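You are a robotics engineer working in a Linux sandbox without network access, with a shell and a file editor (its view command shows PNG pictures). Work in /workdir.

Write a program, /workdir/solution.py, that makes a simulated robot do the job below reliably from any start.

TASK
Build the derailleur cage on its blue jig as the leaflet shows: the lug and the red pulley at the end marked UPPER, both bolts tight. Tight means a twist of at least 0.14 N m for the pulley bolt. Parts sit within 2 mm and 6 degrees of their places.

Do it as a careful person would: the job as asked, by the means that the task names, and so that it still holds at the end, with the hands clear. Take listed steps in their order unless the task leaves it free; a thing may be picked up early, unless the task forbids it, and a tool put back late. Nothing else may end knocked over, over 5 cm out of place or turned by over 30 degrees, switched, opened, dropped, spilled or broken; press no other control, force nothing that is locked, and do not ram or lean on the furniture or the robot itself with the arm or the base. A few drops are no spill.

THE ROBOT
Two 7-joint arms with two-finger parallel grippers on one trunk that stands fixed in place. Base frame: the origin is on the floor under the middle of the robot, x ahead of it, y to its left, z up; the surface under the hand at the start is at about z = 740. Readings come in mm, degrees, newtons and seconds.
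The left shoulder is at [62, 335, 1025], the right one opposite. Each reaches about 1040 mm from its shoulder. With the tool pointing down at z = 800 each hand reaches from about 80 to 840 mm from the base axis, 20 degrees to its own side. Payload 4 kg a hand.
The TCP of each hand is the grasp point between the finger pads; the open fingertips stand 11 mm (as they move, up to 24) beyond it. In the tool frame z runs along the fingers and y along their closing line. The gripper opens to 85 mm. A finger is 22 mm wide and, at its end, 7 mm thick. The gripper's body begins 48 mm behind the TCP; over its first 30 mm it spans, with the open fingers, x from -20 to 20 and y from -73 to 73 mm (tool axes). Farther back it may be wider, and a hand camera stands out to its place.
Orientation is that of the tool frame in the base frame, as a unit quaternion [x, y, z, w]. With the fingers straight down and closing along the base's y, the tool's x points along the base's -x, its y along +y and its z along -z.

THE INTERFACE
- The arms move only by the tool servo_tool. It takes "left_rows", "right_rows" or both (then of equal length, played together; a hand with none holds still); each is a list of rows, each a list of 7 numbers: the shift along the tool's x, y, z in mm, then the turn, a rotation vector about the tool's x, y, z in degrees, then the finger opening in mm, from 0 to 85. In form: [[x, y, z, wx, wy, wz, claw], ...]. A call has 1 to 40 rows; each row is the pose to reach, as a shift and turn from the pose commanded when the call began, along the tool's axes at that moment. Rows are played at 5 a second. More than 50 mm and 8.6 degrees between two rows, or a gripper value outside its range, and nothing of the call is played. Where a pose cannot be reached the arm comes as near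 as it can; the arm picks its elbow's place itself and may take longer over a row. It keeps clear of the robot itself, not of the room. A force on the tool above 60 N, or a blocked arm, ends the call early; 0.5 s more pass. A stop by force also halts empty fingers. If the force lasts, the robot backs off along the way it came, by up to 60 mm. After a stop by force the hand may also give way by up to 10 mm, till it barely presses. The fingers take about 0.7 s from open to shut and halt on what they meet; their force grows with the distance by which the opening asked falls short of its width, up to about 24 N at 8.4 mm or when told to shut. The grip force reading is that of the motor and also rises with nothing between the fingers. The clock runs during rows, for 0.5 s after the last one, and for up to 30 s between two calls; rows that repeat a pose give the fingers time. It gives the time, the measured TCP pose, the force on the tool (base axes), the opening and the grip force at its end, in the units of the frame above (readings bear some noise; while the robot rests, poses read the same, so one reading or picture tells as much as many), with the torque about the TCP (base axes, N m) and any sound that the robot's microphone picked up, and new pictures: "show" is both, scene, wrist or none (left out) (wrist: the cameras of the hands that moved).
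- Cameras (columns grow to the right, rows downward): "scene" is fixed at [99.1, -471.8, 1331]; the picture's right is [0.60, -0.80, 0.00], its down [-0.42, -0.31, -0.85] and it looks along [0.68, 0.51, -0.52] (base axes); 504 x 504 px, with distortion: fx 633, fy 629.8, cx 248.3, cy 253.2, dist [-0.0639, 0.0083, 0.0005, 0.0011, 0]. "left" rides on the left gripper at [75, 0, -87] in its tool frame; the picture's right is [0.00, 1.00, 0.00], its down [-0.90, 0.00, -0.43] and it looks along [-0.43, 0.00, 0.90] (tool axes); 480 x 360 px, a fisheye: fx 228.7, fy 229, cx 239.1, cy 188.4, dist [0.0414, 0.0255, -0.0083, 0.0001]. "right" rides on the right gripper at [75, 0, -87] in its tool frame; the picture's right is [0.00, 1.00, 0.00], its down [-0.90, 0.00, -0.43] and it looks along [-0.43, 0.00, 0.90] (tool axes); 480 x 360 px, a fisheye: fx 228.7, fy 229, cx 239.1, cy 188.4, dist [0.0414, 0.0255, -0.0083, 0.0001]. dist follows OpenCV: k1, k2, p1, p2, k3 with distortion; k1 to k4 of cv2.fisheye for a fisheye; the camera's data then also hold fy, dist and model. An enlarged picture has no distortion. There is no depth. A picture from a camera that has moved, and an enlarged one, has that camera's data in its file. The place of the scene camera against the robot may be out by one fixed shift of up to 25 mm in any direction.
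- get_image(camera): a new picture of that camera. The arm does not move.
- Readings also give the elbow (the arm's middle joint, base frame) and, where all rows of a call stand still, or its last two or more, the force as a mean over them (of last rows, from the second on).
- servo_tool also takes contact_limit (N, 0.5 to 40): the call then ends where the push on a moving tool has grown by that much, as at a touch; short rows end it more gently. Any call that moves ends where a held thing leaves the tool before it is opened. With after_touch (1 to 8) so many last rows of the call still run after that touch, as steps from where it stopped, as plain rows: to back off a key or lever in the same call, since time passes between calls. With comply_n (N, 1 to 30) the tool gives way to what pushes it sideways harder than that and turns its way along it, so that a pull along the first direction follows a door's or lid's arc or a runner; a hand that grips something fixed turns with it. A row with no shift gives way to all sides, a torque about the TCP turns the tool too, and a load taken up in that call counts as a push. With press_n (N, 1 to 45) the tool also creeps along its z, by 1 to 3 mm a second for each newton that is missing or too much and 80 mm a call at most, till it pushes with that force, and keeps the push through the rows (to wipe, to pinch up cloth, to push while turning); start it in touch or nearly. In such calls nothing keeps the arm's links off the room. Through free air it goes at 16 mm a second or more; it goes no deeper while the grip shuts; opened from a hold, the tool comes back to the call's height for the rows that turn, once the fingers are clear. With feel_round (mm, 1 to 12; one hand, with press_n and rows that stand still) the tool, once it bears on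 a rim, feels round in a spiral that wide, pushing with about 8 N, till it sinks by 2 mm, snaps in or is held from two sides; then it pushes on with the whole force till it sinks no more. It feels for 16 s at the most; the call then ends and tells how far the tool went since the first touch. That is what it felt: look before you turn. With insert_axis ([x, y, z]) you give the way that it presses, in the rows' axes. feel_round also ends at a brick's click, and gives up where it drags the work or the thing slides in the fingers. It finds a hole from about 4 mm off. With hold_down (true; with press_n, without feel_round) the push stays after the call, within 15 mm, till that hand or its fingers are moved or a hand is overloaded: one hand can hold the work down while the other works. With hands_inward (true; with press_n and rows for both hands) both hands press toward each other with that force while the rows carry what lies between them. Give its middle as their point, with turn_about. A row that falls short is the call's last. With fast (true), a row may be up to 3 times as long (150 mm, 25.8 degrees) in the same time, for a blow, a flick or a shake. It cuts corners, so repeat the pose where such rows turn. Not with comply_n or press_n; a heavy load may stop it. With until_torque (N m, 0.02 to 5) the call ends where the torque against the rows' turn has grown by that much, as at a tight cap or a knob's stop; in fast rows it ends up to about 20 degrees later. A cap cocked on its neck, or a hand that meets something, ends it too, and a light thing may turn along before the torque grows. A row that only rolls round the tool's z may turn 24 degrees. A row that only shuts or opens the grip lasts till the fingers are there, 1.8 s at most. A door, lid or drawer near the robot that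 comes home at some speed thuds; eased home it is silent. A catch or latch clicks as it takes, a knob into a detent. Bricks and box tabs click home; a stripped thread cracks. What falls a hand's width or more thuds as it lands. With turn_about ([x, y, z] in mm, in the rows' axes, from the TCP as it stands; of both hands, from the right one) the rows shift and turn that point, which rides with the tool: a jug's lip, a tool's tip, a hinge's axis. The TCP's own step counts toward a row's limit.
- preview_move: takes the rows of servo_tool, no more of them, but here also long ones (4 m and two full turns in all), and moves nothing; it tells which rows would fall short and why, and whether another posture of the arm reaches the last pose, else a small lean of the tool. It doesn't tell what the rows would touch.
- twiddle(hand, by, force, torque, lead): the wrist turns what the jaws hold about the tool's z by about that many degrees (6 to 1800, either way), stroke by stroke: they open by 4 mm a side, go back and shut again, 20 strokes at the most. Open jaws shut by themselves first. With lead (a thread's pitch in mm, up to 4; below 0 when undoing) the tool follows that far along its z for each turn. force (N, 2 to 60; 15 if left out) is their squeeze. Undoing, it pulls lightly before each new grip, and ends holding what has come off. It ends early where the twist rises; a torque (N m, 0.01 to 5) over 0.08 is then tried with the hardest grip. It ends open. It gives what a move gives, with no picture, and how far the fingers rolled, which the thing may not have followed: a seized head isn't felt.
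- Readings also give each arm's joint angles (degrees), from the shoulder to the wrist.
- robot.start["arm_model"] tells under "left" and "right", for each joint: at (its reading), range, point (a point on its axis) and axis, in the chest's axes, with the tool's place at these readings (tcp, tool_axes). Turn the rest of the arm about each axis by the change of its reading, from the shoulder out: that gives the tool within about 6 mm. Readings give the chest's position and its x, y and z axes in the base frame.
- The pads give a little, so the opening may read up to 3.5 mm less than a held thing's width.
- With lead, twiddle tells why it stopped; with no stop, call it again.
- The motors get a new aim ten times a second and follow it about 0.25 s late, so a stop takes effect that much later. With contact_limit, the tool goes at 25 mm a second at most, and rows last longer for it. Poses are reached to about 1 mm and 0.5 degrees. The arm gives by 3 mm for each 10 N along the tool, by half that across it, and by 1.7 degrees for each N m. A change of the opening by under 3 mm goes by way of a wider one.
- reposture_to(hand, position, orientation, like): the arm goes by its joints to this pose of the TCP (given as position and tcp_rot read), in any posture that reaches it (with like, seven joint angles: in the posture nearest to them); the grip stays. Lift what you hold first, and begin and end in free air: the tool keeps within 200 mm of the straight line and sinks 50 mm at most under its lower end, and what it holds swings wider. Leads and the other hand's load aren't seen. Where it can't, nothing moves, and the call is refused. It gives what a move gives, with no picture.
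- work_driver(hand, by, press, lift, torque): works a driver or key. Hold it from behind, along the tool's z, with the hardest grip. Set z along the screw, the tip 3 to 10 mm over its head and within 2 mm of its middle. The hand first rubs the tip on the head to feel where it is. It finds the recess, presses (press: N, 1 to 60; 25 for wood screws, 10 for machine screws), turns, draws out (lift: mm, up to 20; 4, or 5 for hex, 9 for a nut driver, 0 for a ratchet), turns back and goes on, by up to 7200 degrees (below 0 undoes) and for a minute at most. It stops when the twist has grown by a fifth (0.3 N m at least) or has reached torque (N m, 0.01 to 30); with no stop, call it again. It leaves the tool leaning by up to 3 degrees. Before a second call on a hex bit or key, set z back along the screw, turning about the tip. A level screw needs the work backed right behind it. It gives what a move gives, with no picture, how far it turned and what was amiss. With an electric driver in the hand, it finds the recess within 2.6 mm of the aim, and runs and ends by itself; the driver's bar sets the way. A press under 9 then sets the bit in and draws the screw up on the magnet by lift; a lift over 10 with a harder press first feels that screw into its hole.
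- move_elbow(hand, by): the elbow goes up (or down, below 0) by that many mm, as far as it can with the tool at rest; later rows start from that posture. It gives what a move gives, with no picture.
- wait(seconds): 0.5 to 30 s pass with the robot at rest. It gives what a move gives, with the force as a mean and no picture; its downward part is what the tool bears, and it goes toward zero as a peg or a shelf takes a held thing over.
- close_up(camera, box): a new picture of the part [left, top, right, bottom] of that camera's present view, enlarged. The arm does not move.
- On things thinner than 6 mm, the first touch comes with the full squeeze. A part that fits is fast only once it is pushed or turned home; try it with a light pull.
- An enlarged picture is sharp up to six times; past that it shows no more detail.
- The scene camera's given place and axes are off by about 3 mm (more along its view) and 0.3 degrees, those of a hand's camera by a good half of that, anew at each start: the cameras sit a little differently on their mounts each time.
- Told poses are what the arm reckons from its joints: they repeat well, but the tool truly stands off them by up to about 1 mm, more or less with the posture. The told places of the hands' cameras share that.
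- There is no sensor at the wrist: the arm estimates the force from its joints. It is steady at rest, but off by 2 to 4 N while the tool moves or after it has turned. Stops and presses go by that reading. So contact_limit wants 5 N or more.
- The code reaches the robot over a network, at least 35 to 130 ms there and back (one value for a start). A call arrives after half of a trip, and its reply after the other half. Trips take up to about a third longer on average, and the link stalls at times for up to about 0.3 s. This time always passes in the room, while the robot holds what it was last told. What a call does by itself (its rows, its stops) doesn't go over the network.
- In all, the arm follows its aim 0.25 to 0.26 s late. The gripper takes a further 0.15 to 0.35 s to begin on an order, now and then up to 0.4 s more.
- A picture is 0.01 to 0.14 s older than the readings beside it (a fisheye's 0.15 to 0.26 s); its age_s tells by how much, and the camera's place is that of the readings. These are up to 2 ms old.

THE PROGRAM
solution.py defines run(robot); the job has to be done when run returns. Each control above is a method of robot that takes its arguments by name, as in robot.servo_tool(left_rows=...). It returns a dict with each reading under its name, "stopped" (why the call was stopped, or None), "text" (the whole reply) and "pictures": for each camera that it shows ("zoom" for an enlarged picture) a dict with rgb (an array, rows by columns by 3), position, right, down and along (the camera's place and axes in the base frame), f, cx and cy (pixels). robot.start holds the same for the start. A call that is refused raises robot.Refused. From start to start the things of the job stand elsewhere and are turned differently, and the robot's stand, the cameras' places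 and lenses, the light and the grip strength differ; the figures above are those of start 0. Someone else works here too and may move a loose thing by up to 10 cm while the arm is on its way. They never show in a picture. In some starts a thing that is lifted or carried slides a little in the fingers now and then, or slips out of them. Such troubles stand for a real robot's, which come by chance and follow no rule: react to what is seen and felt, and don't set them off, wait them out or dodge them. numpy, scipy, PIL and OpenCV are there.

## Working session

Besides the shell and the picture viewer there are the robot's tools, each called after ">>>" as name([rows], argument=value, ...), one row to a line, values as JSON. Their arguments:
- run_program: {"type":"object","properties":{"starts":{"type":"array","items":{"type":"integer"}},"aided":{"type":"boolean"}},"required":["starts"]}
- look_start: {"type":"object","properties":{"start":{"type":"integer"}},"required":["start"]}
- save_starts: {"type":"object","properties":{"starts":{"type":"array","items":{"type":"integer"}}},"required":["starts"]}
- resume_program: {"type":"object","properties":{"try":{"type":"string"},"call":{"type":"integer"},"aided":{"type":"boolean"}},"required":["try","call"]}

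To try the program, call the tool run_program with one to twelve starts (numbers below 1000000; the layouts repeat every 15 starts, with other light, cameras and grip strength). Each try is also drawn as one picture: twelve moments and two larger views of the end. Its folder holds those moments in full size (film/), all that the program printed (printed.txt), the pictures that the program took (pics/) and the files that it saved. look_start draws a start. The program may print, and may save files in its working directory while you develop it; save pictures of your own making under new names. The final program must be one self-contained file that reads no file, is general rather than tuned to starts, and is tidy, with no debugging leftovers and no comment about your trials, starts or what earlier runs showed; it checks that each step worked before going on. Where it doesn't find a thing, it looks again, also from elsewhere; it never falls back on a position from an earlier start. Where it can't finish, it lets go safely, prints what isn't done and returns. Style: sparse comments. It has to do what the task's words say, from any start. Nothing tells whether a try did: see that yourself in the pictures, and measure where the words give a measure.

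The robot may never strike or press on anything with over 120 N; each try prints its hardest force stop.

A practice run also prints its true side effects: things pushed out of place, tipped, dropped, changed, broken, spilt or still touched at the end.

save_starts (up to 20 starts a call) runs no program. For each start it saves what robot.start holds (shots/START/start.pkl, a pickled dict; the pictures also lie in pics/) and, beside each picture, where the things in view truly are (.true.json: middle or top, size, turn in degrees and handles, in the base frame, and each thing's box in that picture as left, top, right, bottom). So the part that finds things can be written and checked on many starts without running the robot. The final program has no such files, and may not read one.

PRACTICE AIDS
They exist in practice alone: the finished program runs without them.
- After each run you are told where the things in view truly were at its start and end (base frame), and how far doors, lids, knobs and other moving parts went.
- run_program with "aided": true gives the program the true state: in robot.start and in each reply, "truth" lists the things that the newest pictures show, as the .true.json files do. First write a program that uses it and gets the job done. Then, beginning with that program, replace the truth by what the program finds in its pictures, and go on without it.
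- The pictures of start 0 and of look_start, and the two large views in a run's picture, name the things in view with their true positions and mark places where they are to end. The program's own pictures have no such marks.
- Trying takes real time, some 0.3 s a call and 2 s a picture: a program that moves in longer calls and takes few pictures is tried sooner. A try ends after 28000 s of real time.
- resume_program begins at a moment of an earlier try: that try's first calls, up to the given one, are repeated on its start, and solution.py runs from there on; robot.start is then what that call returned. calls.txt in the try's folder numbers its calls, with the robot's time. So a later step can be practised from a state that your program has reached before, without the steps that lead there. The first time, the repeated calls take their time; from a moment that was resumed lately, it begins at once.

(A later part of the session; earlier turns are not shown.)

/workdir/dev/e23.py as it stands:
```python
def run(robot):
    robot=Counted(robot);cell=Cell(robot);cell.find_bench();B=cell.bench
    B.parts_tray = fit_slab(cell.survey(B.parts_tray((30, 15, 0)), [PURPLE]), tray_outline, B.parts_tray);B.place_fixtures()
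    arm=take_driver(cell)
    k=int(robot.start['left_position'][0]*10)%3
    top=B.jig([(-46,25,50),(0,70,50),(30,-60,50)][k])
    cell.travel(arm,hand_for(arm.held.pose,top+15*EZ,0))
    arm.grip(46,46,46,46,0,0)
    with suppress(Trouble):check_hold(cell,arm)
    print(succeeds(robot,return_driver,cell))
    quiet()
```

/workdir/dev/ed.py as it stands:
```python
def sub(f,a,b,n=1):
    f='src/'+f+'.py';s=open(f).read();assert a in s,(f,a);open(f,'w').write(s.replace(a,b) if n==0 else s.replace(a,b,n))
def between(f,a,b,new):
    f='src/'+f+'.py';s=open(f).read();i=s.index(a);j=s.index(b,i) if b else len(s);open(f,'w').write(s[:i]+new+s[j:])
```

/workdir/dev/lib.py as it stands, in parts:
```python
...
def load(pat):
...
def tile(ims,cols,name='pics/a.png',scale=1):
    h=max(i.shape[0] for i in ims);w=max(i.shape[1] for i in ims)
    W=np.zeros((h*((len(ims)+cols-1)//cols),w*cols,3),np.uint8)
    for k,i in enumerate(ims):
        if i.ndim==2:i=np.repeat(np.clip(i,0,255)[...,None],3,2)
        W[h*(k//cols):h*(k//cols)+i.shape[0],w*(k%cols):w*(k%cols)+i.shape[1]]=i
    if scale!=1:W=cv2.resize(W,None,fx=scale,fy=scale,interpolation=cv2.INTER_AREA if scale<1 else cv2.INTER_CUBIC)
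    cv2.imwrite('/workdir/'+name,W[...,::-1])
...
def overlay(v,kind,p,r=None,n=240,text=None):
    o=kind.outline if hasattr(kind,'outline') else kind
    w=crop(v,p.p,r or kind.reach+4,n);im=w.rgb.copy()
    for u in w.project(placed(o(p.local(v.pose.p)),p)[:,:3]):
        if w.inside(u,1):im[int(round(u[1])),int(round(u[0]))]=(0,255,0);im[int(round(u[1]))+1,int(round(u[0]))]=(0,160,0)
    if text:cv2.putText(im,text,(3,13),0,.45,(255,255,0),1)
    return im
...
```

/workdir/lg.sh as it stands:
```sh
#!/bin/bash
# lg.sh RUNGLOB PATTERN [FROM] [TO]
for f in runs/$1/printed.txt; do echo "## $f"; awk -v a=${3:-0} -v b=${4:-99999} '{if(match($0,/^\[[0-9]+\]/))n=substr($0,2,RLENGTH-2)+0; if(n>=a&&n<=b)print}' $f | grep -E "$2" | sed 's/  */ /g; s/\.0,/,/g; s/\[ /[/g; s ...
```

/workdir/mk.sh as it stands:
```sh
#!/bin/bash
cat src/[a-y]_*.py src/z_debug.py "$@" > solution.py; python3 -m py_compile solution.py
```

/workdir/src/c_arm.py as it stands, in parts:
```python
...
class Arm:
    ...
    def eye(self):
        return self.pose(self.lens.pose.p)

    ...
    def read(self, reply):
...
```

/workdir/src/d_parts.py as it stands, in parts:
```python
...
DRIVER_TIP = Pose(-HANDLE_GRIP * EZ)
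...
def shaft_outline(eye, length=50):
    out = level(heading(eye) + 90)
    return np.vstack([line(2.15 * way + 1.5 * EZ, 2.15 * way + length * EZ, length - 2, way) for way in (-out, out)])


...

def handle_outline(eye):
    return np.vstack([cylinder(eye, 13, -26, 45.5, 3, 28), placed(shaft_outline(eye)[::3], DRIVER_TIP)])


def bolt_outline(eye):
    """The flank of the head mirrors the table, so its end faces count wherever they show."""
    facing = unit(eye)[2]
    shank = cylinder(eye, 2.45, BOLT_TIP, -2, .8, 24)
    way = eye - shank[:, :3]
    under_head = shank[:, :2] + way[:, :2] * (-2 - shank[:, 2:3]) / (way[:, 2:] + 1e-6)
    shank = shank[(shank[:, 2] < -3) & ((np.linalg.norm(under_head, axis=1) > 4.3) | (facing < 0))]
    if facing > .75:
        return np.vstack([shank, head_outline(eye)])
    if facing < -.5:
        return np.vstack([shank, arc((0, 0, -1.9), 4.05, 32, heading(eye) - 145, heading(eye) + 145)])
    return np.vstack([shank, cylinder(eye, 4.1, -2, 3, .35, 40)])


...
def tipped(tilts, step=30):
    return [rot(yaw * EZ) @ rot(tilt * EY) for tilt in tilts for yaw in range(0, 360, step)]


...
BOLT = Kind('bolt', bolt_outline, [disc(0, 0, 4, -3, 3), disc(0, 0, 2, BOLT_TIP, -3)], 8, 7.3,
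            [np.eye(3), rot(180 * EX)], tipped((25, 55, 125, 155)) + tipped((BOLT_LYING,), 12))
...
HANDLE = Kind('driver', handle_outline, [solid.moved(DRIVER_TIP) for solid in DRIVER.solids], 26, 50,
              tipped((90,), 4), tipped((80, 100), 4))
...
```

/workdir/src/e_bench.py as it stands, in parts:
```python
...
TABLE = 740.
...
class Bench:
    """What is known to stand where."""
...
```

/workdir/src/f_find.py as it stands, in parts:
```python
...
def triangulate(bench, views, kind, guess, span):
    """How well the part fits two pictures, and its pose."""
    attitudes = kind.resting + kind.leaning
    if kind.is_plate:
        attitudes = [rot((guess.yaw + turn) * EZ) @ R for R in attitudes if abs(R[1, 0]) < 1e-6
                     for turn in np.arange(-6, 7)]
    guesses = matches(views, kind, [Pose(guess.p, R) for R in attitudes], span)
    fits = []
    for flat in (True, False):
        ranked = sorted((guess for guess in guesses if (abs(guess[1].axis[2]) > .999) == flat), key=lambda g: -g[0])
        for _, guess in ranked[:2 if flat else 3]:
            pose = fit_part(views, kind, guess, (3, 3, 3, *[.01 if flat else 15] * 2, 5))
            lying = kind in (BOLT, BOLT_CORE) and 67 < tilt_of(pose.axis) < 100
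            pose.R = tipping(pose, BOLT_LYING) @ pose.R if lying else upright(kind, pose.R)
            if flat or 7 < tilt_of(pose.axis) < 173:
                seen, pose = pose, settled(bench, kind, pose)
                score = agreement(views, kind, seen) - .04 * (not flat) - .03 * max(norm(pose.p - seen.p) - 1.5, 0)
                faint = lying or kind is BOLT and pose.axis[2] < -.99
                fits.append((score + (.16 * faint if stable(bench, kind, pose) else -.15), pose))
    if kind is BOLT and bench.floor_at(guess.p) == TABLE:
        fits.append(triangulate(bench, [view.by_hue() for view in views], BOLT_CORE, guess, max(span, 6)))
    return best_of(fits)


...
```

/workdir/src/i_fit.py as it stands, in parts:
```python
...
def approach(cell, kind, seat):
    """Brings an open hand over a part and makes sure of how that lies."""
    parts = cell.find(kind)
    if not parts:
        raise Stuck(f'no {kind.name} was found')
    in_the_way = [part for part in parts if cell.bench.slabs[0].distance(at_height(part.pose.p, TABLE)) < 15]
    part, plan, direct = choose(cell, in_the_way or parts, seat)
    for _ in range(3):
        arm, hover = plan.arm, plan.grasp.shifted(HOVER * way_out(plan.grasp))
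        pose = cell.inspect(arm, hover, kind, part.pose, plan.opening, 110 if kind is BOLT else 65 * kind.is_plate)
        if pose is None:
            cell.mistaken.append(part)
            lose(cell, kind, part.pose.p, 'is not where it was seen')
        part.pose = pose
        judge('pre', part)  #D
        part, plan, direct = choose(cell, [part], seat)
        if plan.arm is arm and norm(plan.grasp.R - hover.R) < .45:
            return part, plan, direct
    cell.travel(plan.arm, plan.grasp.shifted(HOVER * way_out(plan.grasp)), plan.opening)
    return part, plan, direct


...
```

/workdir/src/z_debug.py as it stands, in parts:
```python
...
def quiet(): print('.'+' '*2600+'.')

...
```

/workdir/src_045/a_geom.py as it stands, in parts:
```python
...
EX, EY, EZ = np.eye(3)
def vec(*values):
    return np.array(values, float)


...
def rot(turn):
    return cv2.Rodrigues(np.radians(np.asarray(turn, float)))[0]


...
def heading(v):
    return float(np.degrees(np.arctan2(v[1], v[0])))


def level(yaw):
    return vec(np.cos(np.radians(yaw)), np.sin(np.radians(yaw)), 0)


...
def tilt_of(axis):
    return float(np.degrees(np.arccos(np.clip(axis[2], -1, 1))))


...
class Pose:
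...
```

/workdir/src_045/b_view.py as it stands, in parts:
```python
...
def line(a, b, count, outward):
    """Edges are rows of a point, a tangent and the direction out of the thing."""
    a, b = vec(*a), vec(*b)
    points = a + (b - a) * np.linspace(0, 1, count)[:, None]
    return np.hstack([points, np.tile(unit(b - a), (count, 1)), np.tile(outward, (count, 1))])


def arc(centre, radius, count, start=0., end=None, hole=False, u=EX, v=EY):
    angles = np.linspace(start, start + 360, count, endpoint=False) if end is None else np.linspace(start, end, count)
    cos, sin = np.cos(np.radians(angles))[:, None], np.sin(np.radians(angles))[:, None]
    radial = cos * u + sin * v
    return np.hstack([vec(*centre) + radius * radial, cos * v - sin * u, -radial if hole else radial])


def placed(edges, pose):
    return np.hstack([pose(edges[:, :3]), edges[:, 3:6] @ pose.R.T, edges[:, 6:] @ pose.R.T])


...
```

>>> run_program(starts=[0,1,4,6], aided=true)

```text
start 0: the program crashed; ended at 22 s after 15 calls; force stops 0; side effects: none; picture: runs/046_start0/film.png
truly, at the start (base frame, mm): outer cage plate middle [651.0, 164.0, 767.0], turned -90.0 degrees; inner cage plate middle [739.0, 167.0, 761.0], turned -95.0 degrees; upper pulley middle [708.0, -165.0, 762.0], turned -90.0 degrees; pulley bush middle [660.0, -165.0, 762.0], turned -90.0 degrees; dust shield middle [626.0, -148.0, 761.0], turned -90.0 degrees; dust shield middle [626.0, -224.0, 761.0], turned -90.0 degrees; lower pulley middle [708.0, -243.0, 762.0], turned -90.0 degrees; pulley bush middle [662.0, -192.0, 750.0], turned -94.0 degrees; dust shield middle [626.0, -186.0, 761.0], turned -90.0 degrees; dust shield middle [626.0, -262.0, 761.0], turned -90.0 degrees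; pulley bolt middle [808.0, -134.0, 747.0], turned -80.0 degrees; nineteen tooth sprocket middle [628.0, -406.0, 788.0], turned 90.0 degrees; seventeen tooth sprocket middle [683.0, -406.0, 784.0], turned 90.0 degrees; fifteen tooth sprocket middle [628.0, -522.0, 780.0], turned 90.0 degrees; twenty-five tooth sprocket middle [737.0, -407.0, 801.0], turned 90.0 degrees; twenty-one tooth sprocket middle [683.0, -522.0, 793.0], turned 90.0 degrees
truly, at the end (base frame, mm): outer cage plate middle [651.0, 164.0, 767.0], turned -90.0 degrees; inner cage plate middle [739.0, 167.0, 761.0], turned -95.0 degrees; upper pulley middle [708.0, -165.0, 762.0], turned -90.0 degrees; pulley bush middle [660.0, -165.0, 762.0], turned -90.0 degrees; dust shield middle [626.0, -148.0, 761.0], turned -90.0 degrees; dust shield middle [626.0, -224.0, 761.0], turned -90.0 degrees; lower pulley middle [708.0, -243.0, 762.0], turned -90.0 degrees; pulley bush middle [662.0, -192.0, 750.0], turned -94.0 degrees; dust shield middle [626.0, -186.0, 761.0], turned -90.0 degrees; dust shield middle [626.0, -262.0, 761.0], turned -90.0 degrees; pulley bolt middle [808.0, -134.0, 747.0], turned -80.0 degrees; pulley bolt middle [791.0, -205.0, 755.0], turned -70.0 degrees; hex driver middle [768.0, -253.0, 815.0], turned -90.0 degrees; leaflet middle [963.0, -36.0, 873.0], turned -96.0 degrees; twenty-five tooth sprocket middle [737.0, -407.0, 801.0], turned 90.0 degrees; seventeen tooth sprocket middle [683.0, -406.0, 784.0], turned 90.0 degrees
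[2] calibration left 0.99 [-0.87  0.69  0.83] [-0.05  0.05 -0.03]
[4] calibration right 0.96 [ 0.33 -1.48  1.89] [-0.05 -0.07  0.05]
[15]    seen purple pulley [ 708.36 -241.82  762.5 ] 0.0 13.89 0.78
[15]   T found purple pulley [708.0, -243.0, 762.0] err [0.4 1.2 0.5] tilt 0 0 yaw 14 -90.0
Traceback (most recent call last):
  File "solution.py", line 1942, in <genexpr>
    steps = min(len(sweep(bench, arm, held, bench.seated(BOLT, end).pose.p, 18)) for end in (UPPER, LOWER))
                                            ~~~~~~~~~~~~^^^^^^^^^^^
  File "solution.py", line 940, in seated
    return next(part for step, part in self.fitted.items() if (step.kind, step.end) == (kind, end))
StopIteration

The above exception was the direct cause of the following exception:

Traceback (most recent call last):
  File "solution.py", line 2296, in run
    arm=take_driver(cell)
  File "solution.py", line 1942, in take_driver
    steps = min(len(sweep(bench, arm, held, bench.seated(BOLT, end).pose.p, 18)) for end in (UPPER, LOWER))
RuntimeError: generator raised StopIteration

start 1: the program crashed; ended at 23 s after 15 calls; force stops 0; side effects: none; picture: runs/046_start1/film.png
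truly, at the start (base frame, mm): outer cage plate middle [551.0, 214.0, 767.0], turned -90.0 degrees; inner cage plate middle [619.0, 219.0, 756.0], turned -90.0 degrees; upper pulley middle [608.0, -115.0, 762.0], turned -90.0 degrees; pulley bush middle [560.0, -115.0, 762.0], turned -90.0 degrees; dust shield middle [526.0, -98.0, 761.0], turned -90.0 degrees; dust shield middle [526.0, -174.0, 761.0], turned -90.0 degrees; lower pulley middle [608.0, -193.0, 762.0], turned -90.0 degrees; pulley bush middle [560.0, -195.0, 762.0], turned -90.0 degrees; dust shield middle [526.0, -136.0, 761.0], turned -90.0 degrees; dust shield middle [527.0, -225.0, 755.0], turned -94.0 degrees; pulley bolt middle [745.0, -89.0, 747.0], turned -63.0 degrees; pulley bolt middle [764.0, -131.0, 747.0], turned 150.0 degrees; hex driver middle [668.0, -203.0, 815.0], turned -90.0 degrees; nineteen tooth sprocket middle [528.0, -356.0, 788.0], turned 90.0 degrees; seventeen tooth sprocket middle [583.0, -356.0, 784.0], turned 90.0 degrees; twenty-five tooth sprocket middle [637.0, -357.0, 801.0], turned 90.0 degrees
truly, at the end (base frame, mm): outer cage plate middle [551.0, 214.0, 767.0], turned -90.0 degrees; inner cage plate middle [619.0, 219.0, 756.0], turned -90.0 degrees; upper pulley middle [608.0, -115.0, 762.0], turned -90.0 degrees; pulley bush middle [560.0, -115.0, 762.0], turned -90.0 degrees; dust shield middle [526.0, -98.0, 761.0], turned -90.0 degrees; dust shield middle [526.0, -174.0, 761.0], turned -90.0 degrees; lower pulley middle [608.0, -193.0, 762.0], turned -90.0 degrees; pulley bush middle [560.0, -195.0, 762.0], turned -90.0 degrees; dust shield middle [526.0, -136.0, 761.0], turned -90.0 degrees; dust shield middle [527.0, -225.0, 755.0], turned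 -94.0 degrees; pulley bolt middle [745.0, -89.0, 747.0], turned -63.0 degrees; pulley bolt middle [764.0, -131.0, 747.0], turned 150.0 degrees; hex driver middle [668.0, -203.0, 815.0], turned -90.0 degrees; twenty-five tooth sprocket middle [637.0, -357.0, 801.0], turned 90.0 degrees; seventeen tooth sprocket middle [583.0, -356.0, 784.0], turned 90.0 degrees; nineteen tooth sprocket middle [528.0, -356.0, 788.0], turned 90.0 degrees
[2] calibration left 0.99 [-0.43 -0.16  0.28] [ 0.02  0.05 -0.05]
[4] calibration right 0.98 [-1.01  1.17  2.91] [0.03 0.06 0.01]
[15]    seen purple pulley [ 607.63 -193.01  762.5 ] 0.0 13.66 0.8
[15]   T found purple pulley [608.0, -193.0, 762.0] err [-0.4 -0.   0.5] tilt 0 0 yaw 14 -90.0
Traceback (most recent call last):
  File "solution.py", line 1942, in <genexpr>
    steps = min(len(sweep(bench, arm, held, bench.seated(BOLT, end).pose.p, 18)) for end in (UPPER, LOWER))
                                            ~~~~~~~~~~~~^^^^^^^^^^^
  File "solution.py", line 940, in seated
    return next(part for step, part in self.fitted.items() if (step.kind, step.end) == (kind, end))
StopIteration

The above exception was the direct cause of the following exception:

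Traceback (most recent call last):
  File "solution.py", line 2296, in run
    arm=take_driver(cell)
  File "solution.py", line 1942, in take_driver
    steps = min(len(sweep(bench, arm, held, bench.seated(BOLT, end).pose.p, 18)) for end in (UPPER, LOWER))
RuntimeError: generator raised StopIteration

start 4: the program crashed; ended at 23 s after 15 calls; force stops 0; side effects: none; picture: runs/046_start4/film.png
truly, at the start (base frame, mm): outer cage plate middle [601.0, 214.0, 767.0], turned -90.0 degrees; inner cage plate middle [688.0, 215.0, 761.0], turned -94.0 degrees; upper pulley middle [658.0, -115.0, 762.0], turned -90.0 degrees; pulley bush middle [610.0, -137.0, 750.0], turned 91.0 degrees; dust shield middle [576.0, -98.0, 761.0], turned -90.0 degrees; dust shield middle [576.0, -174.0, 761.0], turned -90.0 degrees; lower pulley middle [658.0, -193.0, 762.0], turned -90.0 degrees; pulley bush middle [604.0, -172.0, 750.0], turned 116.0 degrees; dust shield middle [576.0, -136.0, 761.0], turned -90.0 degrees; dust shield middle [582.0, -246.0, 741.0], turned -91.0 degrees; pulley bolt middle [783.0, -42.0, 747.0], turned -128.0 degrees; pulley bolt middle [774.0, -109.0, 747.0], turned -40.0 degrees; nineteen tooth sprocket middle [578.0, -356.0, 788.0], turned 90.0 degrees; hex driver middle [718.0, -203.0, 815.0], turned -90.0 degrees; seventeen tooth sprocket middle [633.0, -356.0, 784.0], turned 90.0 degrees; twenty-five tooth sprocket middle [687.0, -357.0, 801.0], turned 90.0 degrees
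truly, at the end (base frame, mm): outer cage plate middle [601.0, 214.0, 767.0], turned -90.0 degrees; inner cage plate middle [688.0, 215.0, 761.0], turned -94.0 degrees; upper pulley middle [658.0, -115.0, 762.0], turned -90.0 degrees; pulley bush middle [610.0, -137.0, 750.0], turned 91.0 degrees; dust shield middle [576.0, -98.0, 761.0], turned -90.0 degrees; dust shield middle [576.0, -174.0, 761.0], turned -90.0 degrees; lower pulley middle [658.0, -193.0, 762.0], turned -90.0 degrees; pulley bush middle [604.0, -172.0, 750.0], turned 116.0 degrees; dust shield middle [576.0, -136.0, 761.0], turned -90.0 degrees; dust shield middle [582.0, -246.0, 741.0], turned -91.0 degrees; pulley bolt middle [783.0, -42.0, 747.0], turned -128.0 degrees; pulley bolt middle [774.0, -109.0, 747.0], turned -40.0 degrees; hex driver middle [718.0, -203.0, 815.0], turned -90.0 degrees; twenty-five tooth sprocket middle [687.0, -357.0, 801.0], turned 90.0 degrees; seventeen tooth sprocket middle [633.0, -356.0, 784.0], turned 90.0 degrees; leaflet middle [917.0, 10.0, 873.0], turned -94.0 degrees
[2] calibration left 0.98 [ 1.59  1.47 -1.79] [-0.23  0.07  0.19]
[4] calibration right 0.94 [ 1.28 -0.26 -2.26] [-0.07  0.02 -0.02]
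[15]    seen purple pulley [ 658.46 -193.88  762.5 ] 0.0 13.87 0.78
[15]   T found purple pulley [658.0, -193.0, 762.0] err [ 0.5 -0.9  0.5] tilt 0 0 yaw 14 -90.0
Traceback (most recent call last):
  File "solution.py", line 1942, in <genexpr>
    steps = min(len(sweep(bench, arm, held, bench.seated(BOLT, end).pose.p, 18)) for end in (UPPER, LOWER))
                                            ~~~~~~~~~~~~^^^^^^^^^^^
  File "solution.py", line 940, in seated
    return next(part for step, part in self.fitted.items() if (step.kind, step.end) == (kind, end))
StopIteration

The above exception was the direct cause of the following exception:

Traceback (most recent call last):
  File "solution.py", line 2296, in run
    arm=take_driver(cell)
  File "solution.py", line 1942, in take_driver
    steps = min(len(sweep(bench, arm, held, bench.seated(BOLT, end).pose.p, 18)) for end in (UPPER, LOWER))
RuntimeError: generator raised StopIteration

start 6: the program crashed; ended at 22 s after 15 calls; force stops 0; side effects: none; picture: runs/046_start6/film.png
truly, at the start (base frame, mm): outer cage plate middle [601.0, 164.0, 767.0], turned -90.0 degrees; inner cage plate middle [690.0, 167.0, 761.0], turned -93.0 degrees; upper pulley middle [658.0, -165.0, 762.0], turned -90.0 degrees; pulley bush middle [610.0, -165.0, 762.0], turned -90.0 degrees; dust shield middle [576.0, -148.0, 761.0], turned -90.0 degrees; dust shield middle [576.0, -224.0, 761.0], turned -90.0 degrees; lower pulley middle [658.0, -243.0, 762.0], turned -90.0 degrees; pulley bush middle [610.0, -245.0, 762.0], turned -90.0 degrees; dust shield middle [576.0, -186.0, 761.0], turned -90.0 degrees; dust shield middle [579.0, -273.0, 756.0], turned -96.0 degrees; pulley bolt middle [734.0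, -80.0, 747.0], turned -23.0 degrees; pulley bolt middle [801.0, -179.0, 747.0], turned 130.0 degrees; nineteen tooth sprocket middle [578.0, -406.0, 788.0], turned 90.0 degrees; seventeen tooth sprocket middle [633.0, -406.0, 784.0], turned 90.0 degrees; hex driver middle [718.0, -253.0, 815.0], turned -90.0 degrees; twenty-five tooth sprocket middle [687.0, -407.0, 801.0], turned 90.0 degrees
truly, at the end (base frame, mm): outer cage plate middle [601.0, 164.0, 767.0], turned -90.0 degrees; inner cage plate middle [690.0, 167.0, 761.0], turned -93.0 degrees; upper pulley middle [658.0, -165.0, 762.0], turned -90.0 degrees; pulley bush middle [610.0, -165.0, 762.0], turned -90.0 degrees; dust shield middle [576.0, -148.0, 761.0], turned -90.0 degrees; dust shield middle [576.0, -224.0, 761.0], turned -90.0 degrees; lower pulley middle [658.0, -243.0, 762.0], turned -90.0 degrees; pulley bush middle [610.0, -245.0, 762.0], turned -90.0 degrees; dust shield middle [576.0, -186.0, 761.0], turned -90.0 degrees; dust shield middle [579.0, -273.0, 756.0], turned -96.0 degrees; pulley bolt middle [734.0, -80.0, 747.0], turned -23.0 degrees; pulley bolt middle [801.0, -179.0, 747.0], turned 130.0 degrees; hex driver middle [718.0, -253.0, 815.0], turned -90.0 degrees; twenty-five tooth sprocket middle [687.0, -407.0, 801.0], turned 90.0 degrees; seventeen tooth sprocket middle [633.0, -406.0, 784.0], turned 90.0 degrees; nineteen tooth sprocket middle [578.0, -406.0, 788.0], turned 90.0 degrees
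[2] calibration left 0.91 [ 0.96 -0.79  2.86] [-0.02  0.08 -0.03]
[4] calibration right 0.92 [ 2.07  0.79 -0.9 ] [ 0.02 -0.    0.08]
[15]    seen purple pulley [ 659.11 -242.72  762.5 ] 0.0 13.78 0.79
[15]   T found purple pulley [658.0, -243.0, 762.0] err [1.1 0.3 0.5] tilt 0 0 yaw 14 -90.0
Traceback (most recent call last):
  File "solution.py", line 1942, in <genexpr>
    steps = min(len(sweep(bench, arm, held, bench.seated(BOLT, end).pose.p, 18)) for end in (UPPER, LOWER))
                                            ~~~~~~~~~~~~^^^^^^^^^^^
  File "solution.py", line 940, in seated
    return next(part for step, part in self.fitted.items() if (step.kind, step.end) == (kind, end))
StopIteration

The above exception was the direct cause of the following exception:

Traceback (most recent call last):
  File "solution.py", line 2296, in run
    arm=take_driver(cell)
  File "solution.py", line 1942, in take_driver
    steps = min(len(sweep(bench, arm, held, bench.seated(BOLT, end).pose.p, 18)) for end in (UPPER, LOWER))
RuntimeError: generator raised StopIteration
```

```bash
cd /workdir; sed -i 's/^    arm=take_driver(cell)/    for st in STEPS[10:]:B.fitted[st]=Part(st.kind,B.seat(st))\n    arm=take_driver(cell)/' dev/e23.py; cat >> dev/e23.py <<'EOF'
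_run=run
def run(robot):
    try:_run(robot)
    except Exception:
        import traceback;print(traceback.format_exc());quiet()
EOF
./mk.sh dev/e23.py
```

```text
(no output)
```

>>> run_program(starts=[0,1,4], aided=true)

```text
start 0: the program ran to its end; ended at 166 s after 68 calls; force stops 0; side effects: none; picture: runs/047_start0/film.png
truly, at the start (base frame, mm): outer cage plate middle [651.0, 164.0, 767.0], turned -90.0 degrees; inner cage plate middle [739.0, 167.0, 761.0], turned -95.0 degrees; upper pulley middle [708.0, -165.0, 762.0], turned -90.0 degrees; pulley bush middle [660.0, -165.0, 762.0], turned -90.0 degrees; dust shield middle [626.0, -148.0, 761.0], turned -90.0 degrees; dust shield middle [626.0, -224.0, 761.0], turned -90.0 degrees; lower pulley middle [708.0, -243.0, 762.0], turned -90.0 degrees; pulley bush middle [662.0, -192.0, 750.0], turned -94.0 degrees; dust shield middle [626.0, -186.0, 761.0], turned -90.0 degrees; dust shield middle [626.0, -262.0, 761.0], turned -90.0 degrees; pulley bolt middle [808.0, -134.0, 747.0], turned -80.0 degrees; nineteen tooth sprocket middle [628.0, -406.0, 788.0], turned 90.0 degrees; seventeen tooth sprocket middle [683.0, -406.0, 784.0], turned 90.0 degrees; fifteen tooth sprocket middle [628.0, -522.0, 780.0], turned 90.0 degrees; twenty-five tooth sprocket middle [737.0, -407.0, 801.0], turned 90.0 degrees; twenty-one tooth sprocket middle [683.0, -522.0, 793.0], turned 90.0 degrees
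truly, at the end (base frame, mm): outer cage plate middle [651.0, 164.0, 767.0], turned -90.0 degrees; inner cage plate middle [739.0, 167.0, 761.0], turned -95.0 degrees; upper pulley middle [708.0, -165.0, 762.0], turned -90.0 degrees; pulley bush middle [660.0, -165.0, 762.0], turned -90.0 degrees; dust shield middle [626.0, -148.0, 761.0], turned -90.0 degrees; dust shield middle [626.0, -224.0, 761.0], turned -90.0 degrees; lower pulley middle [708.0, -243.0, 762.0], turned -90.0 degrees; pulley bush middle [662.0, -192.0, 750.0], turned -94.0 degrees; dust shield middle [626.0, -186.0, 761.0], turned -90.0 degrees; dust shield middle [626.0, -262.0, 761.0], turned -90.0 degrees; pulley bolt middle [808.0, -134.0, 747.0], turned -80.0 degrees; pulley bolt middle [791.0, -205.0, 755.0], turned -70.0 degrees; hex driver middle [767.0, -252.0, 816.0], turned -93.0 degrees; twenty-five tooth sprocket middle [737.0, -407.0, 801.0], turned 90.0 degrees; seventeen tooth sprocket middle [683.0, -406.0, 784.0], turned 90.0 degrees; leaflet middle [963.0, -36.0, 873.0], turned -96.0 degrees
                                                                                                                                                                                                                                                                                                                                                                                                                                                                                                                                                                                                                                                                                                                                                                                                                                                                                                                                                                                                                                                                                                                                                                                                                                                                                                                                               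                                                                                                                                                                                                                                                                                                                                                                                                                                                                                                                                                                                                                                                                                                                                                                                                                                                                                                                                                                                                                                                                                                                                                                                                                                                   .

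start 1: the program ran to its end; ended at 171 s after 74 calls; force stops 0; side effects: none; picture: runs/047_start1/film.png
truly, at the start (base frame, mm): outer cage plate middle [551.0, 214.0, 767.0], turned -90.0 degrees; inner cage plate middle [619.0, 219.0, 756.0], turned -90.0 degrees; upper pulley middle [608.0, -115.0, 762.0], turned -90.0 degrees; pulley bush middle [560.0, -115.0, 762.0], turned -90.0 degrees; dust shield middle [526.0, -98.0, 761.0], turned -90.0 degrees; dust shield middle [526.0, -174.0, 761.0], turned -90.0 degrees; lower pulley middle [608.0, -193.0, 762.0], turned -90.0 degrees; pulley bush middle [560.0, -195.0, 762.0], turned -90.0 degrees; dust shield middle [526.0, -136.0, 761.0], turned -90.0 degrees; dust shield middle [527.0, -225.0, 755.0], turned -94.0 degrees; pulley bolt middle [745.0, -89.0, 747.0], turned -63.0 degrees; pulley bolt middle [764.0, -131.0, 747.0], turned 150.0 degrees; hex driver middle [668.0, -203.0, 815.0], turned -90.0 degrees; nineteen tooth sprocket middle [528.0, -356.0, 788.0], turned 90.0 degrees; seventeen tooth sprocket middle [583.0, -356.0, 784.0], turned 90.0 degrees; twenty-five tooth sprocket middle [637.0, -357.0, 801.0], turned 90.0 degrees
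truly, at the end (base frame, mm): outer cage plate middle [551.0, 214.0, 767.0], turned -90.0 degrees; inner cage plate middle [619.0, 219.0, 756.0], turned -90.0 degrees; upper pulley middle [608.0, -115.0, 762.0], turned -90.0 degrees; pulley bush middle [560.0, -115.0, 762.0], turned -90.0 degrees; dust shield middle [526.0, -98.0, 761.0], turned -90.0 degrees; dust shield middle [526.0, -174.0, 761.0], turned -90.0 degrees; lower pulley middle [608.0, -193.0, 762.0], turned -90.0 degrees; pulley bush middle [560.0, -195.0, 762.0], turned -90.0 degrees; dust shield middle [526.0, -136.0, 761.0], turned -90.0 degrees; dust shield middle [527.0, -225.0, 755.0], turned -94.0 degrees; pulley bolt middle [745.0, -89.0, 747.0], turned -63.0 degrees; pulley bolt middle [764.0, -131.0, 747.0], turned 150.0 degrees; hex driver middle [668.0, -204.0, 816.0], turned -77.0 degrees; twenty-five tooth sprocket middle [637.0, -357.0, 801.0], turned 90.0 degrees; twenty-three tooth sprocket middle [638.0, -472.0, 797.0], turned 90.0 degrees; twenty-one tooth sprocket middle [583.0, -472.0, 793.0], turned 90.0 degrees
                                                                                                                                                                                                                                                                                                                                                                                                                                                                                                                                                                                                                                                                                                                                                                                                                                                                                                                                                                                                                                                                                                                                                                                                                                                                                                                            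                                                                                                                                                                                                                                                                                                                                                                                                                                                                                                                                                                                                                                                                                                                                                                                                                                                                                                                                                                                                                                                                                                                                                                                                                                                                      .

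start 4: the program ran to its end; ended at 306 s after 98 calls; force stops 0; side effects: cg driver is still touched; picture: runs/047_start4/film.png
truly, at the start (base frame, mm): outer cage plate middle [601.0, 214.0, 767.0], turned -90.0 degrees; inner cage plate middle [688.0, 215.0, 761.0], turned -94.0 degrees; upper pulley middle [658.0, -115.0, 762.0], turned -90.0 degrees; pulley bush middle [610.0, -137.0, 750.0], turned 91.0 degrees; dust shield middle [576.0, -98.0, 761.0], turned -90.0 degrees; dust shield middle [576.0, -174.0, 761.0], turned -90.0 degrees; lower pulley middle [658.0, -193.0, 762.0], turned -90.0 degrees; pulley bush middle [604.0, -172.0, 750.0], turned 116.0 degrees; dust shield middle [576.0, -136.0, 761.0], turned -90.0 degrees; dust shield middle [582.0, -246.0, 741.0], turned -91.0 degrees; pulley bolt middle [783.0, -42.0, 747.0], turned -128.0 degrees; pulley bolt middle [774.0, -109.0, 747.0], turned -40.0 degrees; nineteen tooth sprocket middle [578.0, -356.0, 788.0], turned 90.0 degrees; hex driver middle [718.0, -203.0, 815.0], turned -90.0 degrees; seventeen tooth sprocket middle [633.0, -356.0, 784.0], turned 90.0 degrees; twenty-five tooth sprocket middle [687.0, -357.0, 801.0], turned 90.0 degrees
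truly, at the end (base frame, mm): outer cage plate middle [601.0, 214.0, 767.0], turned -90.0 degrees; inner cage plate middle [688.0, 215.0, 761.0], turned -94.0 degrees; upper pulley middle [658.0, -115.0, 762.0], turned -90.0 degrees; pulley bush middle [610.0, -137.0, 750.0], turned 91.0 degrees; dust shield middle [576.0, -98.0, 761.0], turned -90.0 degrees; dust shield middle [576.0, -174.0, 761.0], turned -90.0 degrees; lower pulley middle [658.0, -193.0, 762.0], turned -90.0 degrees; pulley bush middle [604.0, -172.0, 750.0], turned 116.0 degrees; dust shield middle [576.0, -136.0, 761.0], turned -90.0 degrees; dust shield middle [582.0, -246.0, 741.0], turned -91.0 degrees; pulley bolt middle [783.0, -42.0, 747.0], turned -128.0 degrees; pulley bolt middle [774.0, -109.0, 747.0], turned -40.0 degrees; hex driver middle [572.0, 5.0, 764.0], turned 59.0 degrees; leaflet middle [917.0, 10.0, 873.0], turned -94.0 degrees; nineteen tooth sprocket middle [578.0, -356.0, 788.0], turned 90.0 degrees; seventeen tooth sprocket middle [633.0, -356.0, 784.0], turned 90.0 degrees
                                                                                                                                                                                                                                                                                                                                                                                                                                                                                                                                                                                                                                                                                                                                                                                                                                                                                                                                                                                                                                                                                                                                                                                                                                                                                                                                                         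                                                                                                                                                                                                                                                                                                                                                                                                                                                                                                                                                                                                                                                                                                                                                                                                                                                                                                                                                                                                                                                                                                                                                                                                                                         .
```

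```bash
cd /workdir; W=170 ./lg.sh '047_*' . 16 | grep -v "touch\|^\. " | head -90
```

```text
## runs/047_start0/printed.txt
[21] driver right [-12.53 0. 94.12] 41.65 20.99
[30] seen driver [613.75 -35.91 755.68] 92.77 87.89 0.65
[30] seen driver [647.57 12.61 746.6 ] 99.7 -119.79 0.38
[30] seen driver [687.23 -110.41 744.52] 91.93 -1.66 0.3
[30] seen driver [649.57 -119.68 749.27] 94.94 120.75 0.32
[30] seen driver [619.52 29.35 761.49] 77.78 64.74 0.38
[30] seen driver [670.87 -50.43 729.26] 75.12 -77.28 0.36
[30] seen driver [648.44 3.11 742.98] 88.89 93.23 0.37
[30] T found driver [621 -15 753.0] err [0.2 0.1 3.8] tilt 93 90 yaw 88 160.0
[30] plan driver [613.75 -35.91 755.68] True 2.93 right pick(-109 -35) drop(-60 58) local[0. 0. -8.] open 34 False
[34] inspect driver [1.16 -1.98 -1.42] 88.29 0.44
Setback: the driver is not where it was seen.
[34] driver right [-12.53 0. 94.12] 41.65 20.99
[43] seen driver [614.1 -34.16 754. ] 90.63 47.44 0.75
[43] T found driver [621 -15 753.0] err [0.8 1.8 1.3] tilt 91 90 yaw 47 160.0
[43] plan driver [614.1 -34.16 754. ] True 2.87 right pick(-110 -33) drop(-60 58) local[0. -0. -8.] open 34 False
[47] inspect driver [0.65 -2.86 0.13] 88.52 0.51
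[47] T pre driver [621 -15 753.0] err [1. -1. 0.6] tilt 89 90 yaw -38 160.0
[47] plan driver [614.75 -37.02 754.13] True 2.36 right pick(-109 -38) drop(-45 50) local[0. 0. -7.4] open 34 False
[50] gripped 25.6 [0.5 1.4 1.7] [-0.15 -0.05 -0.07] [-0.31 0.03 16.95]
[53] left hand out of reach approached as far as the arm can: row 24 (row 24: the arm would meet the other arm; short by 9.0 mm and 0.0 degrees)
[54] left hand out of reach approached as far as the arm can: row 1 (row 1: the arm would meet the other arm; short by 9.0 mm and 0.0 degrees)
[56] bit [-0.99 2.85 -0. ] -1.3 0.83 [-8.53 -1.37 97.72]
[59] turn [0.8 -0.3 0.7] [0.6 1.4 1.3] (out -90 0 760) (hex -93 0 793)
[61] bit [-0.17 -1.37 -0. ] 0.0 0.88 [-9.34 -0.26 98.44]
[64] turn [-0.5 -0.3 -14.4] [0.7 1.1 0. ] (out -90 0 760) (hex -93 0 779)
[66] tube end [-0.1 -0.21 -45.19] [-1. 2. 0.]
[68] right hand out of reach approached as far as the arm can: row 7 (row 7: the arm would meet the other arm; short by 8.0 mm and 0.0 degrees)
True
## runs/047_start1/printed.txt
[21] driver right [-12.53 0. 94.12] 47.14 22.71
[31] seen driver [516. 70.32 754.28] 90.99 31.38 0.78
[31] T found driver [527 87 753.0] err [1.9 1.5 1.7] tilt 91 90 yaw 31 -36.0
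[31] plan driver [516. 70.32 754.28] True 2.9 left pick(-125 -33) drop(-90 58) local[-0. -0. -8.] open 34 False
[35] inspect driver [-1.25 -1.84 -5.14] 97.75 0.4
Setback: the driver is not where it was seen.
[35] driver right [-12.53 0. 94.12] 47.14 22.71
[46] seen driver [513.08 67.14 755.02] 86.6 -143.48 0.71
[46] T found driver [527 87 753.0] err [-0.9 -1.8 0.7] tilt 87 90 yaw -143 -36.0
[46] plan driver [513.08 67.14 755.02] True 2.67 left pick(-126 -29) drop(-90 58) local[0. -0. -8.] open 34 False
[50] inspect driver [0.1 0.35 -1.48] 89.88 0.55
[50] T pre driver [527 87 753.0] err [-0.9 -1.4 0.5] tilt 90 90 yaw 147 -36.0
[50] plan driver [513.18 67.5 753.54] True 2.31 left pick(-126 -32) drop(-90 58) local[0. -0. -8.] open 34 False
[53] gripped 25.3 [2.1 0.6 1.6] [0.05 -0.4 -0.31] [-0.38 0.24 16.02]
[57] measure [668.43 -201.98 793.5 ] [0.81 1.28 0. ] -0.0 [0.58] 0.83
[59] bit [0.13 -0.06 -0. ] 0.0 0.71 [-9.19 -0.1 96.18]
[62] turn [0.8 0.2 2.7] [-2.1 2. 0.6] (out -90 0 760) (hex -76 3 792)
[64] bit [-0.16 -0.75 0. ] 0.0 0.71 [-9.95 0.06 98.91]
[67] turn [0. 0.2 3.6] [-0.1 -0.4 1. ] (out -90 0 760) (hex -76 3 792)
[70] turn [0.2 -0.4 -14.6] [-1.1 1.7 0.5] (out -90 0 760) (hex -76 3 774)
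[72] tube end [-0.05 0.15 -38.62] [-2.3 2.7 8.6]
True
## runs/047_start4/printed.txt
[21] driver right [-12.53 0. 94.12] 46.14 21.71
[30] seen driver [552.42 17.3 751.94] 97.77 -36.37 0.56
[30] seen driver [544.17 -41.56 753.65] 78.81 92.34 0.33
[30] seen driver [663.1 -64.74 741.22] 75.51 179.01 0.32
[30] seen driver [706.42 50.74 706.87] 88.42 -118.61 0.29
[30] seen driver [666.39 55.71 797.65] 89.31 151.92 0.08
[30] T found driver [571 7 753.0] err [0.3 -1.2 2. ] tilt 98 90 yaw -36 60.0
[30] plan driver [552.42 17.3 751.94] True 4.07 right pick(149 -40) drop(-60 58) local[0. 0. -5.6] open 34 False
[34] inspect driver [-0.74 -0.3 -2.54] 99.52 0.35
Setback: the driver is not where it was seen.
[34] driver right [-12.53 0. 94.12] 46.14 21.71
[43] seen driver [543.59 -43.07 743.65] 89.54 139.99 0.33
[43] seen driver [668.25 59.59 733.05] 76.23 99.8 0.28
[43] seen driver [686.82 75.45 746.49] 78.52 86.65 0.22
[43] seen driver [551.81 18.11 754.8 ] 87.1 168.86 0.68
[43] T found driver [571 7 753.0] err [0.1 -0.1 0.7] tilt 87 90 yaw 169 60.0
[43] plan driver [551.81 18.11 754.8 ] True 3.24 right pick(150 -29) drop(-60 58) local[-0. 0. -8.] open 34 False
[47] inspect driver [-1.43 -0.01 -3.95] 99.39 0.45
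Setback: the driver is not where it was seen.
[47] driver right [-12.53 0. 94.12] 46.14 21.71
[56] seen driver [667.86 -63. 736.5 ] 79.02 179.77 0.32
[56] seen driver [681.35 58.25 763.12] 102.63 -89.29 0.22
[60] seen driver [627.56 -58.21 748.74] 92.26 -174.61 0.35
[60] seen driver [686.58 81.9 752.08] 97.24 -101.01 0.2
[60] seen driver [628.17 -60.24 747.62] 98.0 -173.79 0.29
[60] seen driver [675.19 -77.91 760.49] 81.11 -1.29 0.23
[64] seen driver [655.99 121.97 743.76] 75.88 -173.88 0.33
[64] seen driver [625.23 120.82 744.88] 88.78 6.67 0.27
[64] seen driver [686.68 71.73 757.32] 81.19 82.83 0.21
[64] seen driver [702.85 143.62 741.48] 88.48 24.5 0.29
[68] seen driver [623.08 120.73 740.08] 89.94 79.98 0.3
[68] seen driver [635.66 -57.55 753.17] 98.88 12.43 0.35
[68] seen driver [595.82 -87.12 742.62] 89.15 -167.38 0.32
[68] seen driver [541.87 -39.24 749.87] 79.02 91.42 0.34
[68] seen driver [611.39 86.8 734.89] 82.36 99.36 0.33
[68] seen driver [600.57 87.34 736.22] 90.71 -79.61 0.4
```

```bash
cd /workdir; cat dev/ov.py; R=100 N=420 python3 dev/ov.py 047_start0:34 047_start4:47
```

```text
exec(open('dev/lib.py').read())
# ov.py RUN n1,n2,.. [size]
ims=[];N=int(os.environ.get('N',200))
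for a in sys.argv[1:]:
    run,ns=a.split(':');ns=[int(x) for x in ns.split(',')]
    for d in load(run):
        if d['n'] in ns and 'fit' in d:
            k=KN.get(d.get('kind')) or globals()[d['outline']]
            for v in d['views']:ims.append(overlay(v,k,d['fit'],r=float(os.environ.get('R',0)) or (k.reach+4 if hasattr(k,'reach') else 12),n=N,text=f"{d['n']} {d.get('score',0):.2f} t{tilt_of(d['fit'].axis):.0f}"))
tile(ims,min(len(ims),1600//N))
```

```bash
cd /workdir; cat dev/lib.py; sed -i "s/^ims=\[\];N=/KN['driver']=HANDLE\nims=[];N=/" dev/ov.py; R=100 N=400 python3 dev/ov.py 047_start0:34 047_start4:47
```

```text
import glob,pickle,sys,os
for f in sorted(glob.glob('/workdir/src/[a-z]_*.py')): exec(compile(open(f).read(),f,'exec'))
def keep(*a,**k):pass
def _un(x):
    if isinstance(x,tuple) and x and isinstance(x[0],str) and x[0]=='Pose': return Pose(x[1],x[2])
    if isinstance(x,tuple) and x and isinstance(x[0],str) and x[0]=='View':
        v=View.__new__(View);v.__dict__.update(_un(x[1]));v._cache={};return v
    if isinstance(x,dict): return {k:_un(v) for k,v in x.items()}
    if isinstance(x,list): return [_un(v) for v in x]
    return x
def load(pat):
    out=[]
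    for fn in sorted(glob.glob(f'/workdir/runs/{pat}/keep.pkl')):
        with open(fn,'rb') as f:
            while True:
                try:n,t,d=pickle.load(f)
                except (EOFError,pickle.UnpicklingError):break
                d=_un(d);d['n']=n;d['tag']=t;d['run']=fn.split('/')[-2];out.append(d)
    return out
def ortho(v,c,hx,hy,res,z=None,grid=None,gain=1):
    X,Y=np.meshgrid(c[0]+hx-np.arange(0,2*hx,res),c[1]+hy-np.arange(0,2*hy,res),indexing='ij')
    u=v.project(np.stack([X,Y,X*0+(c[2] if z is None else z)],-1));im=np.clip(sample(v.rgb,u)*v.inside(u)[...,None].astype(float)*gain,0,255).astype(np.uint8)
    im=np.ascontiguousarray(im)
    if grid:
        for x in np.arange(-(hx//grid)*grid,hx,grid):
            for y in np.arange(-(hy//grid)*grid,hy,grid): cv2.circle(im,(int(round((hy-y)/res)),int(round((hx-x)/res))),1+(x==0 and y==0),(0,255,0),-1)
    return im
def tile(ims,cols,name='pics/a.png',scale=1):
    h=max(i.shape[0] for i in ims);w=max(i.shape[1] for i in ims)
    W=np.zeros((h*((len(ims)+cols-1)//cols),w*cols,3),np.uint8)
    for k,i in enumerate(ims):
        if i.ndim==2:i=np.repeat(np.clip(i,0,255)[...,None],3,2)
        W[h*(k//cols):h*(k//cols)+i.shape[0],w*(k%cols):w*(k%cols)+i.shape[1]]=i
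    if scale!=1:W=cv2.resize(W,None,fx=scale,fy=scale,interpolation=cv2.INTER_AREA if scale<1 else cv2.INTER_CUBIC)
    cv2.imwrite('/workdir/'+name,W[...,::-1])
def draw(v,pts,col=(0,255,0),im=None,text=None):
    im=v.rgb.copy() if im is None else im
    for u in v.project(np.asarray(pts)[:,:3]):
        if v.inside(u):cv2.circle(im,(int(round(u[0])),int(round(u[1]))),1,col,-1)
    if text:cv2.putText(im,text,(4,18),0,.6,(255,255,0),2)
    return im
def crop(v,c,r,n=200):
    s=v.scale(c);u=v.project(c);k=n/(2*r*s)
    im=cv2.warpAffine(v.rgb,np.array([[k,0,n/2-k*u[0]],[0,k,n/2-k*u[1]]]),(n,n),flags=cv2.INTER_CUBIC)
    cc=(v.centre-u)*k+n/2
    return View(dict(rgb=im,f=v.f[0]*k,fy=v.f[1]*k,cx=cc[0],cy=cc[1]),v.pose,v.hand,v.opening)
def overlay(v,kind,p,r=None,n=240,text=None):
    o=kind.outline if hasattr(kind,'outline') else kind
    w=crop(v,p.p,r or kind.reach+4,n);im=w.rgb.copy()
    for u in w.project(placed(o(p.local(v.pose.p)),p)[:,:3]):
        if w.inside(u,1):im[int(round(u[1])),int(round(u[0]))]=(0,255,0);im[int(round(u[1]))+1,int(round(u[0]))]=(0,160,0)
    if text:cv2.putText(im,text,(3,13),0,.45,(255,255,0),1)
    return im
NM={'dust shield':SHIELD,'pulley bush':BUSH,'pulley bolt':BOLT,'upper pulley':RED,'lower pulley':PURPLE,'outer cage plate':OUTER,'inner cage plate':INNER}
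KN={k.name:k for k in [*NM.values(),HEAD,DRIVER]}
def cases(test):
    for d in pickle.load(open('/workdir/dev/set.pkl','rb')):
        if test(d):
            vs=[]
            for png,v in d['views']:v=_un(v);v.rgb=cv2.imdecode(png,1);vs.append(v)
            yield dict(d,views=vs,guess=_un(d['guess']),fit=_un(d['fit']),bench=Bench(*_un(d['frames']),[]))
```

View /workdir/pics/a.png

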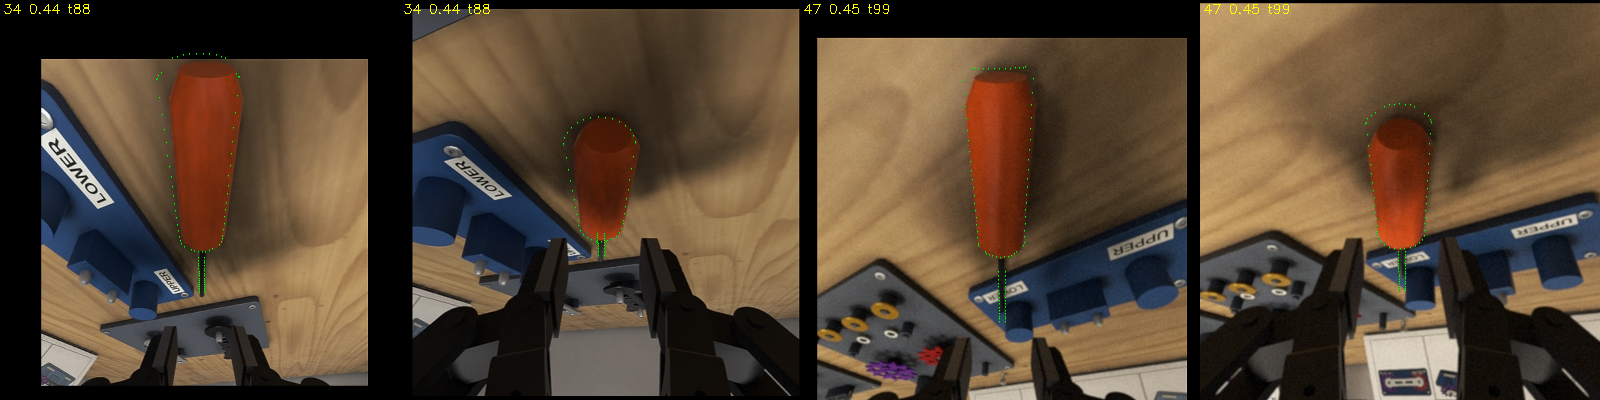

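```bash
cd /workdir; cat > /tmp/e.py <<'EOF'
exec(open('dev/ed.py').read())
between('d_parts', "def handle_outline", "def bolt_outline", '''def handle_outline(eye):
    away = heading(eye) + 180
    flanks = [line(13 * level(yaw) - 17 * EZ, 13 * level(yaw) + 36 * EZ, 16, level(yaw)) for yaw in (away - 88, away + 88)]
    ends = [arc(z * EZ, 9, 8, *away + 180 * (eye[2] / z < 1) + vec(-55, 55)) for z in (-26, 45)]
    return np.vstack([*flanks, *ends, placed(shaft_outline(eye, 36)[::5], DRIVER_TIP)])


''')
sub('f_find', '''                     for turn in np.arange(-6, 7)]
''', '''                     for turn in np.arange(-6, 7)]
    elif kind is HANDLE:
        attitudes = [rot((heading(guess.axis) + turn) * EZ) @ R for R in tipped((80, 90, 100), 360)
                     for turn in np.arange(-6, 7)]
''')
sub('i_fit', "110 if kind is BOLT else 65 * kind.is_plate)", "110 if kind is BOLT else 65 * (kind.reach > 50))")
EOF
python3 /tmp/e.py; sed -i 's/(away - 88, away + 88)/(away - 95, away + 95)/' src/d_parts.py; cat > dev/t23.py <<'EOF'
exec(open('dev/lib.py').read())
J={'0':(688,-20),'1':(588,30),'4':(638,30)};ims=[]
for d in load('047_*'):
    if d['tag']=='inspect':
        j=Pose((*J[d['run'][-1]],TABLE),rot(90*EZ));B=Bench(j,Pose(j.p+(10,185,0)),Pose(j.p+(10,-185,0)),[])
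        s,p=triangulate(B,d['views'],HANDLE,d['guess'],7)
        print(d['run'],d['n'],round(d['score'],2),round(s,2),p((0,0,-22.3)),round(tilt_of(p.axis),1))
        ims+=[overlay(v,HANDLE,p,r=90,n=260) for v in d['views']]
tile(ims,6)
EOF
python3 dev/t23.py
```

```text
047_start0 34 0.44 0.72 [621.85 -14.15 754.02] 90.5
047_start0 47 0.51 0.73 [621.92 -13.67 753.8 ] 90.3
047_start1 35 0.4 0.52 [528.67  88.5  755.22] 91.5
047_start1 50 0.55 0.67 [526.96  86.77 753.52] 88.4
047_start4 34 0.35 0.54 [568.95   7.83 753.52] 89.5
047_start4 47 0.45 0.64 [570.81   6.6  753.49] 90.0
047_start4 94 0.49 0.64 [570.63   6.69 755.3 ] 91.5
```

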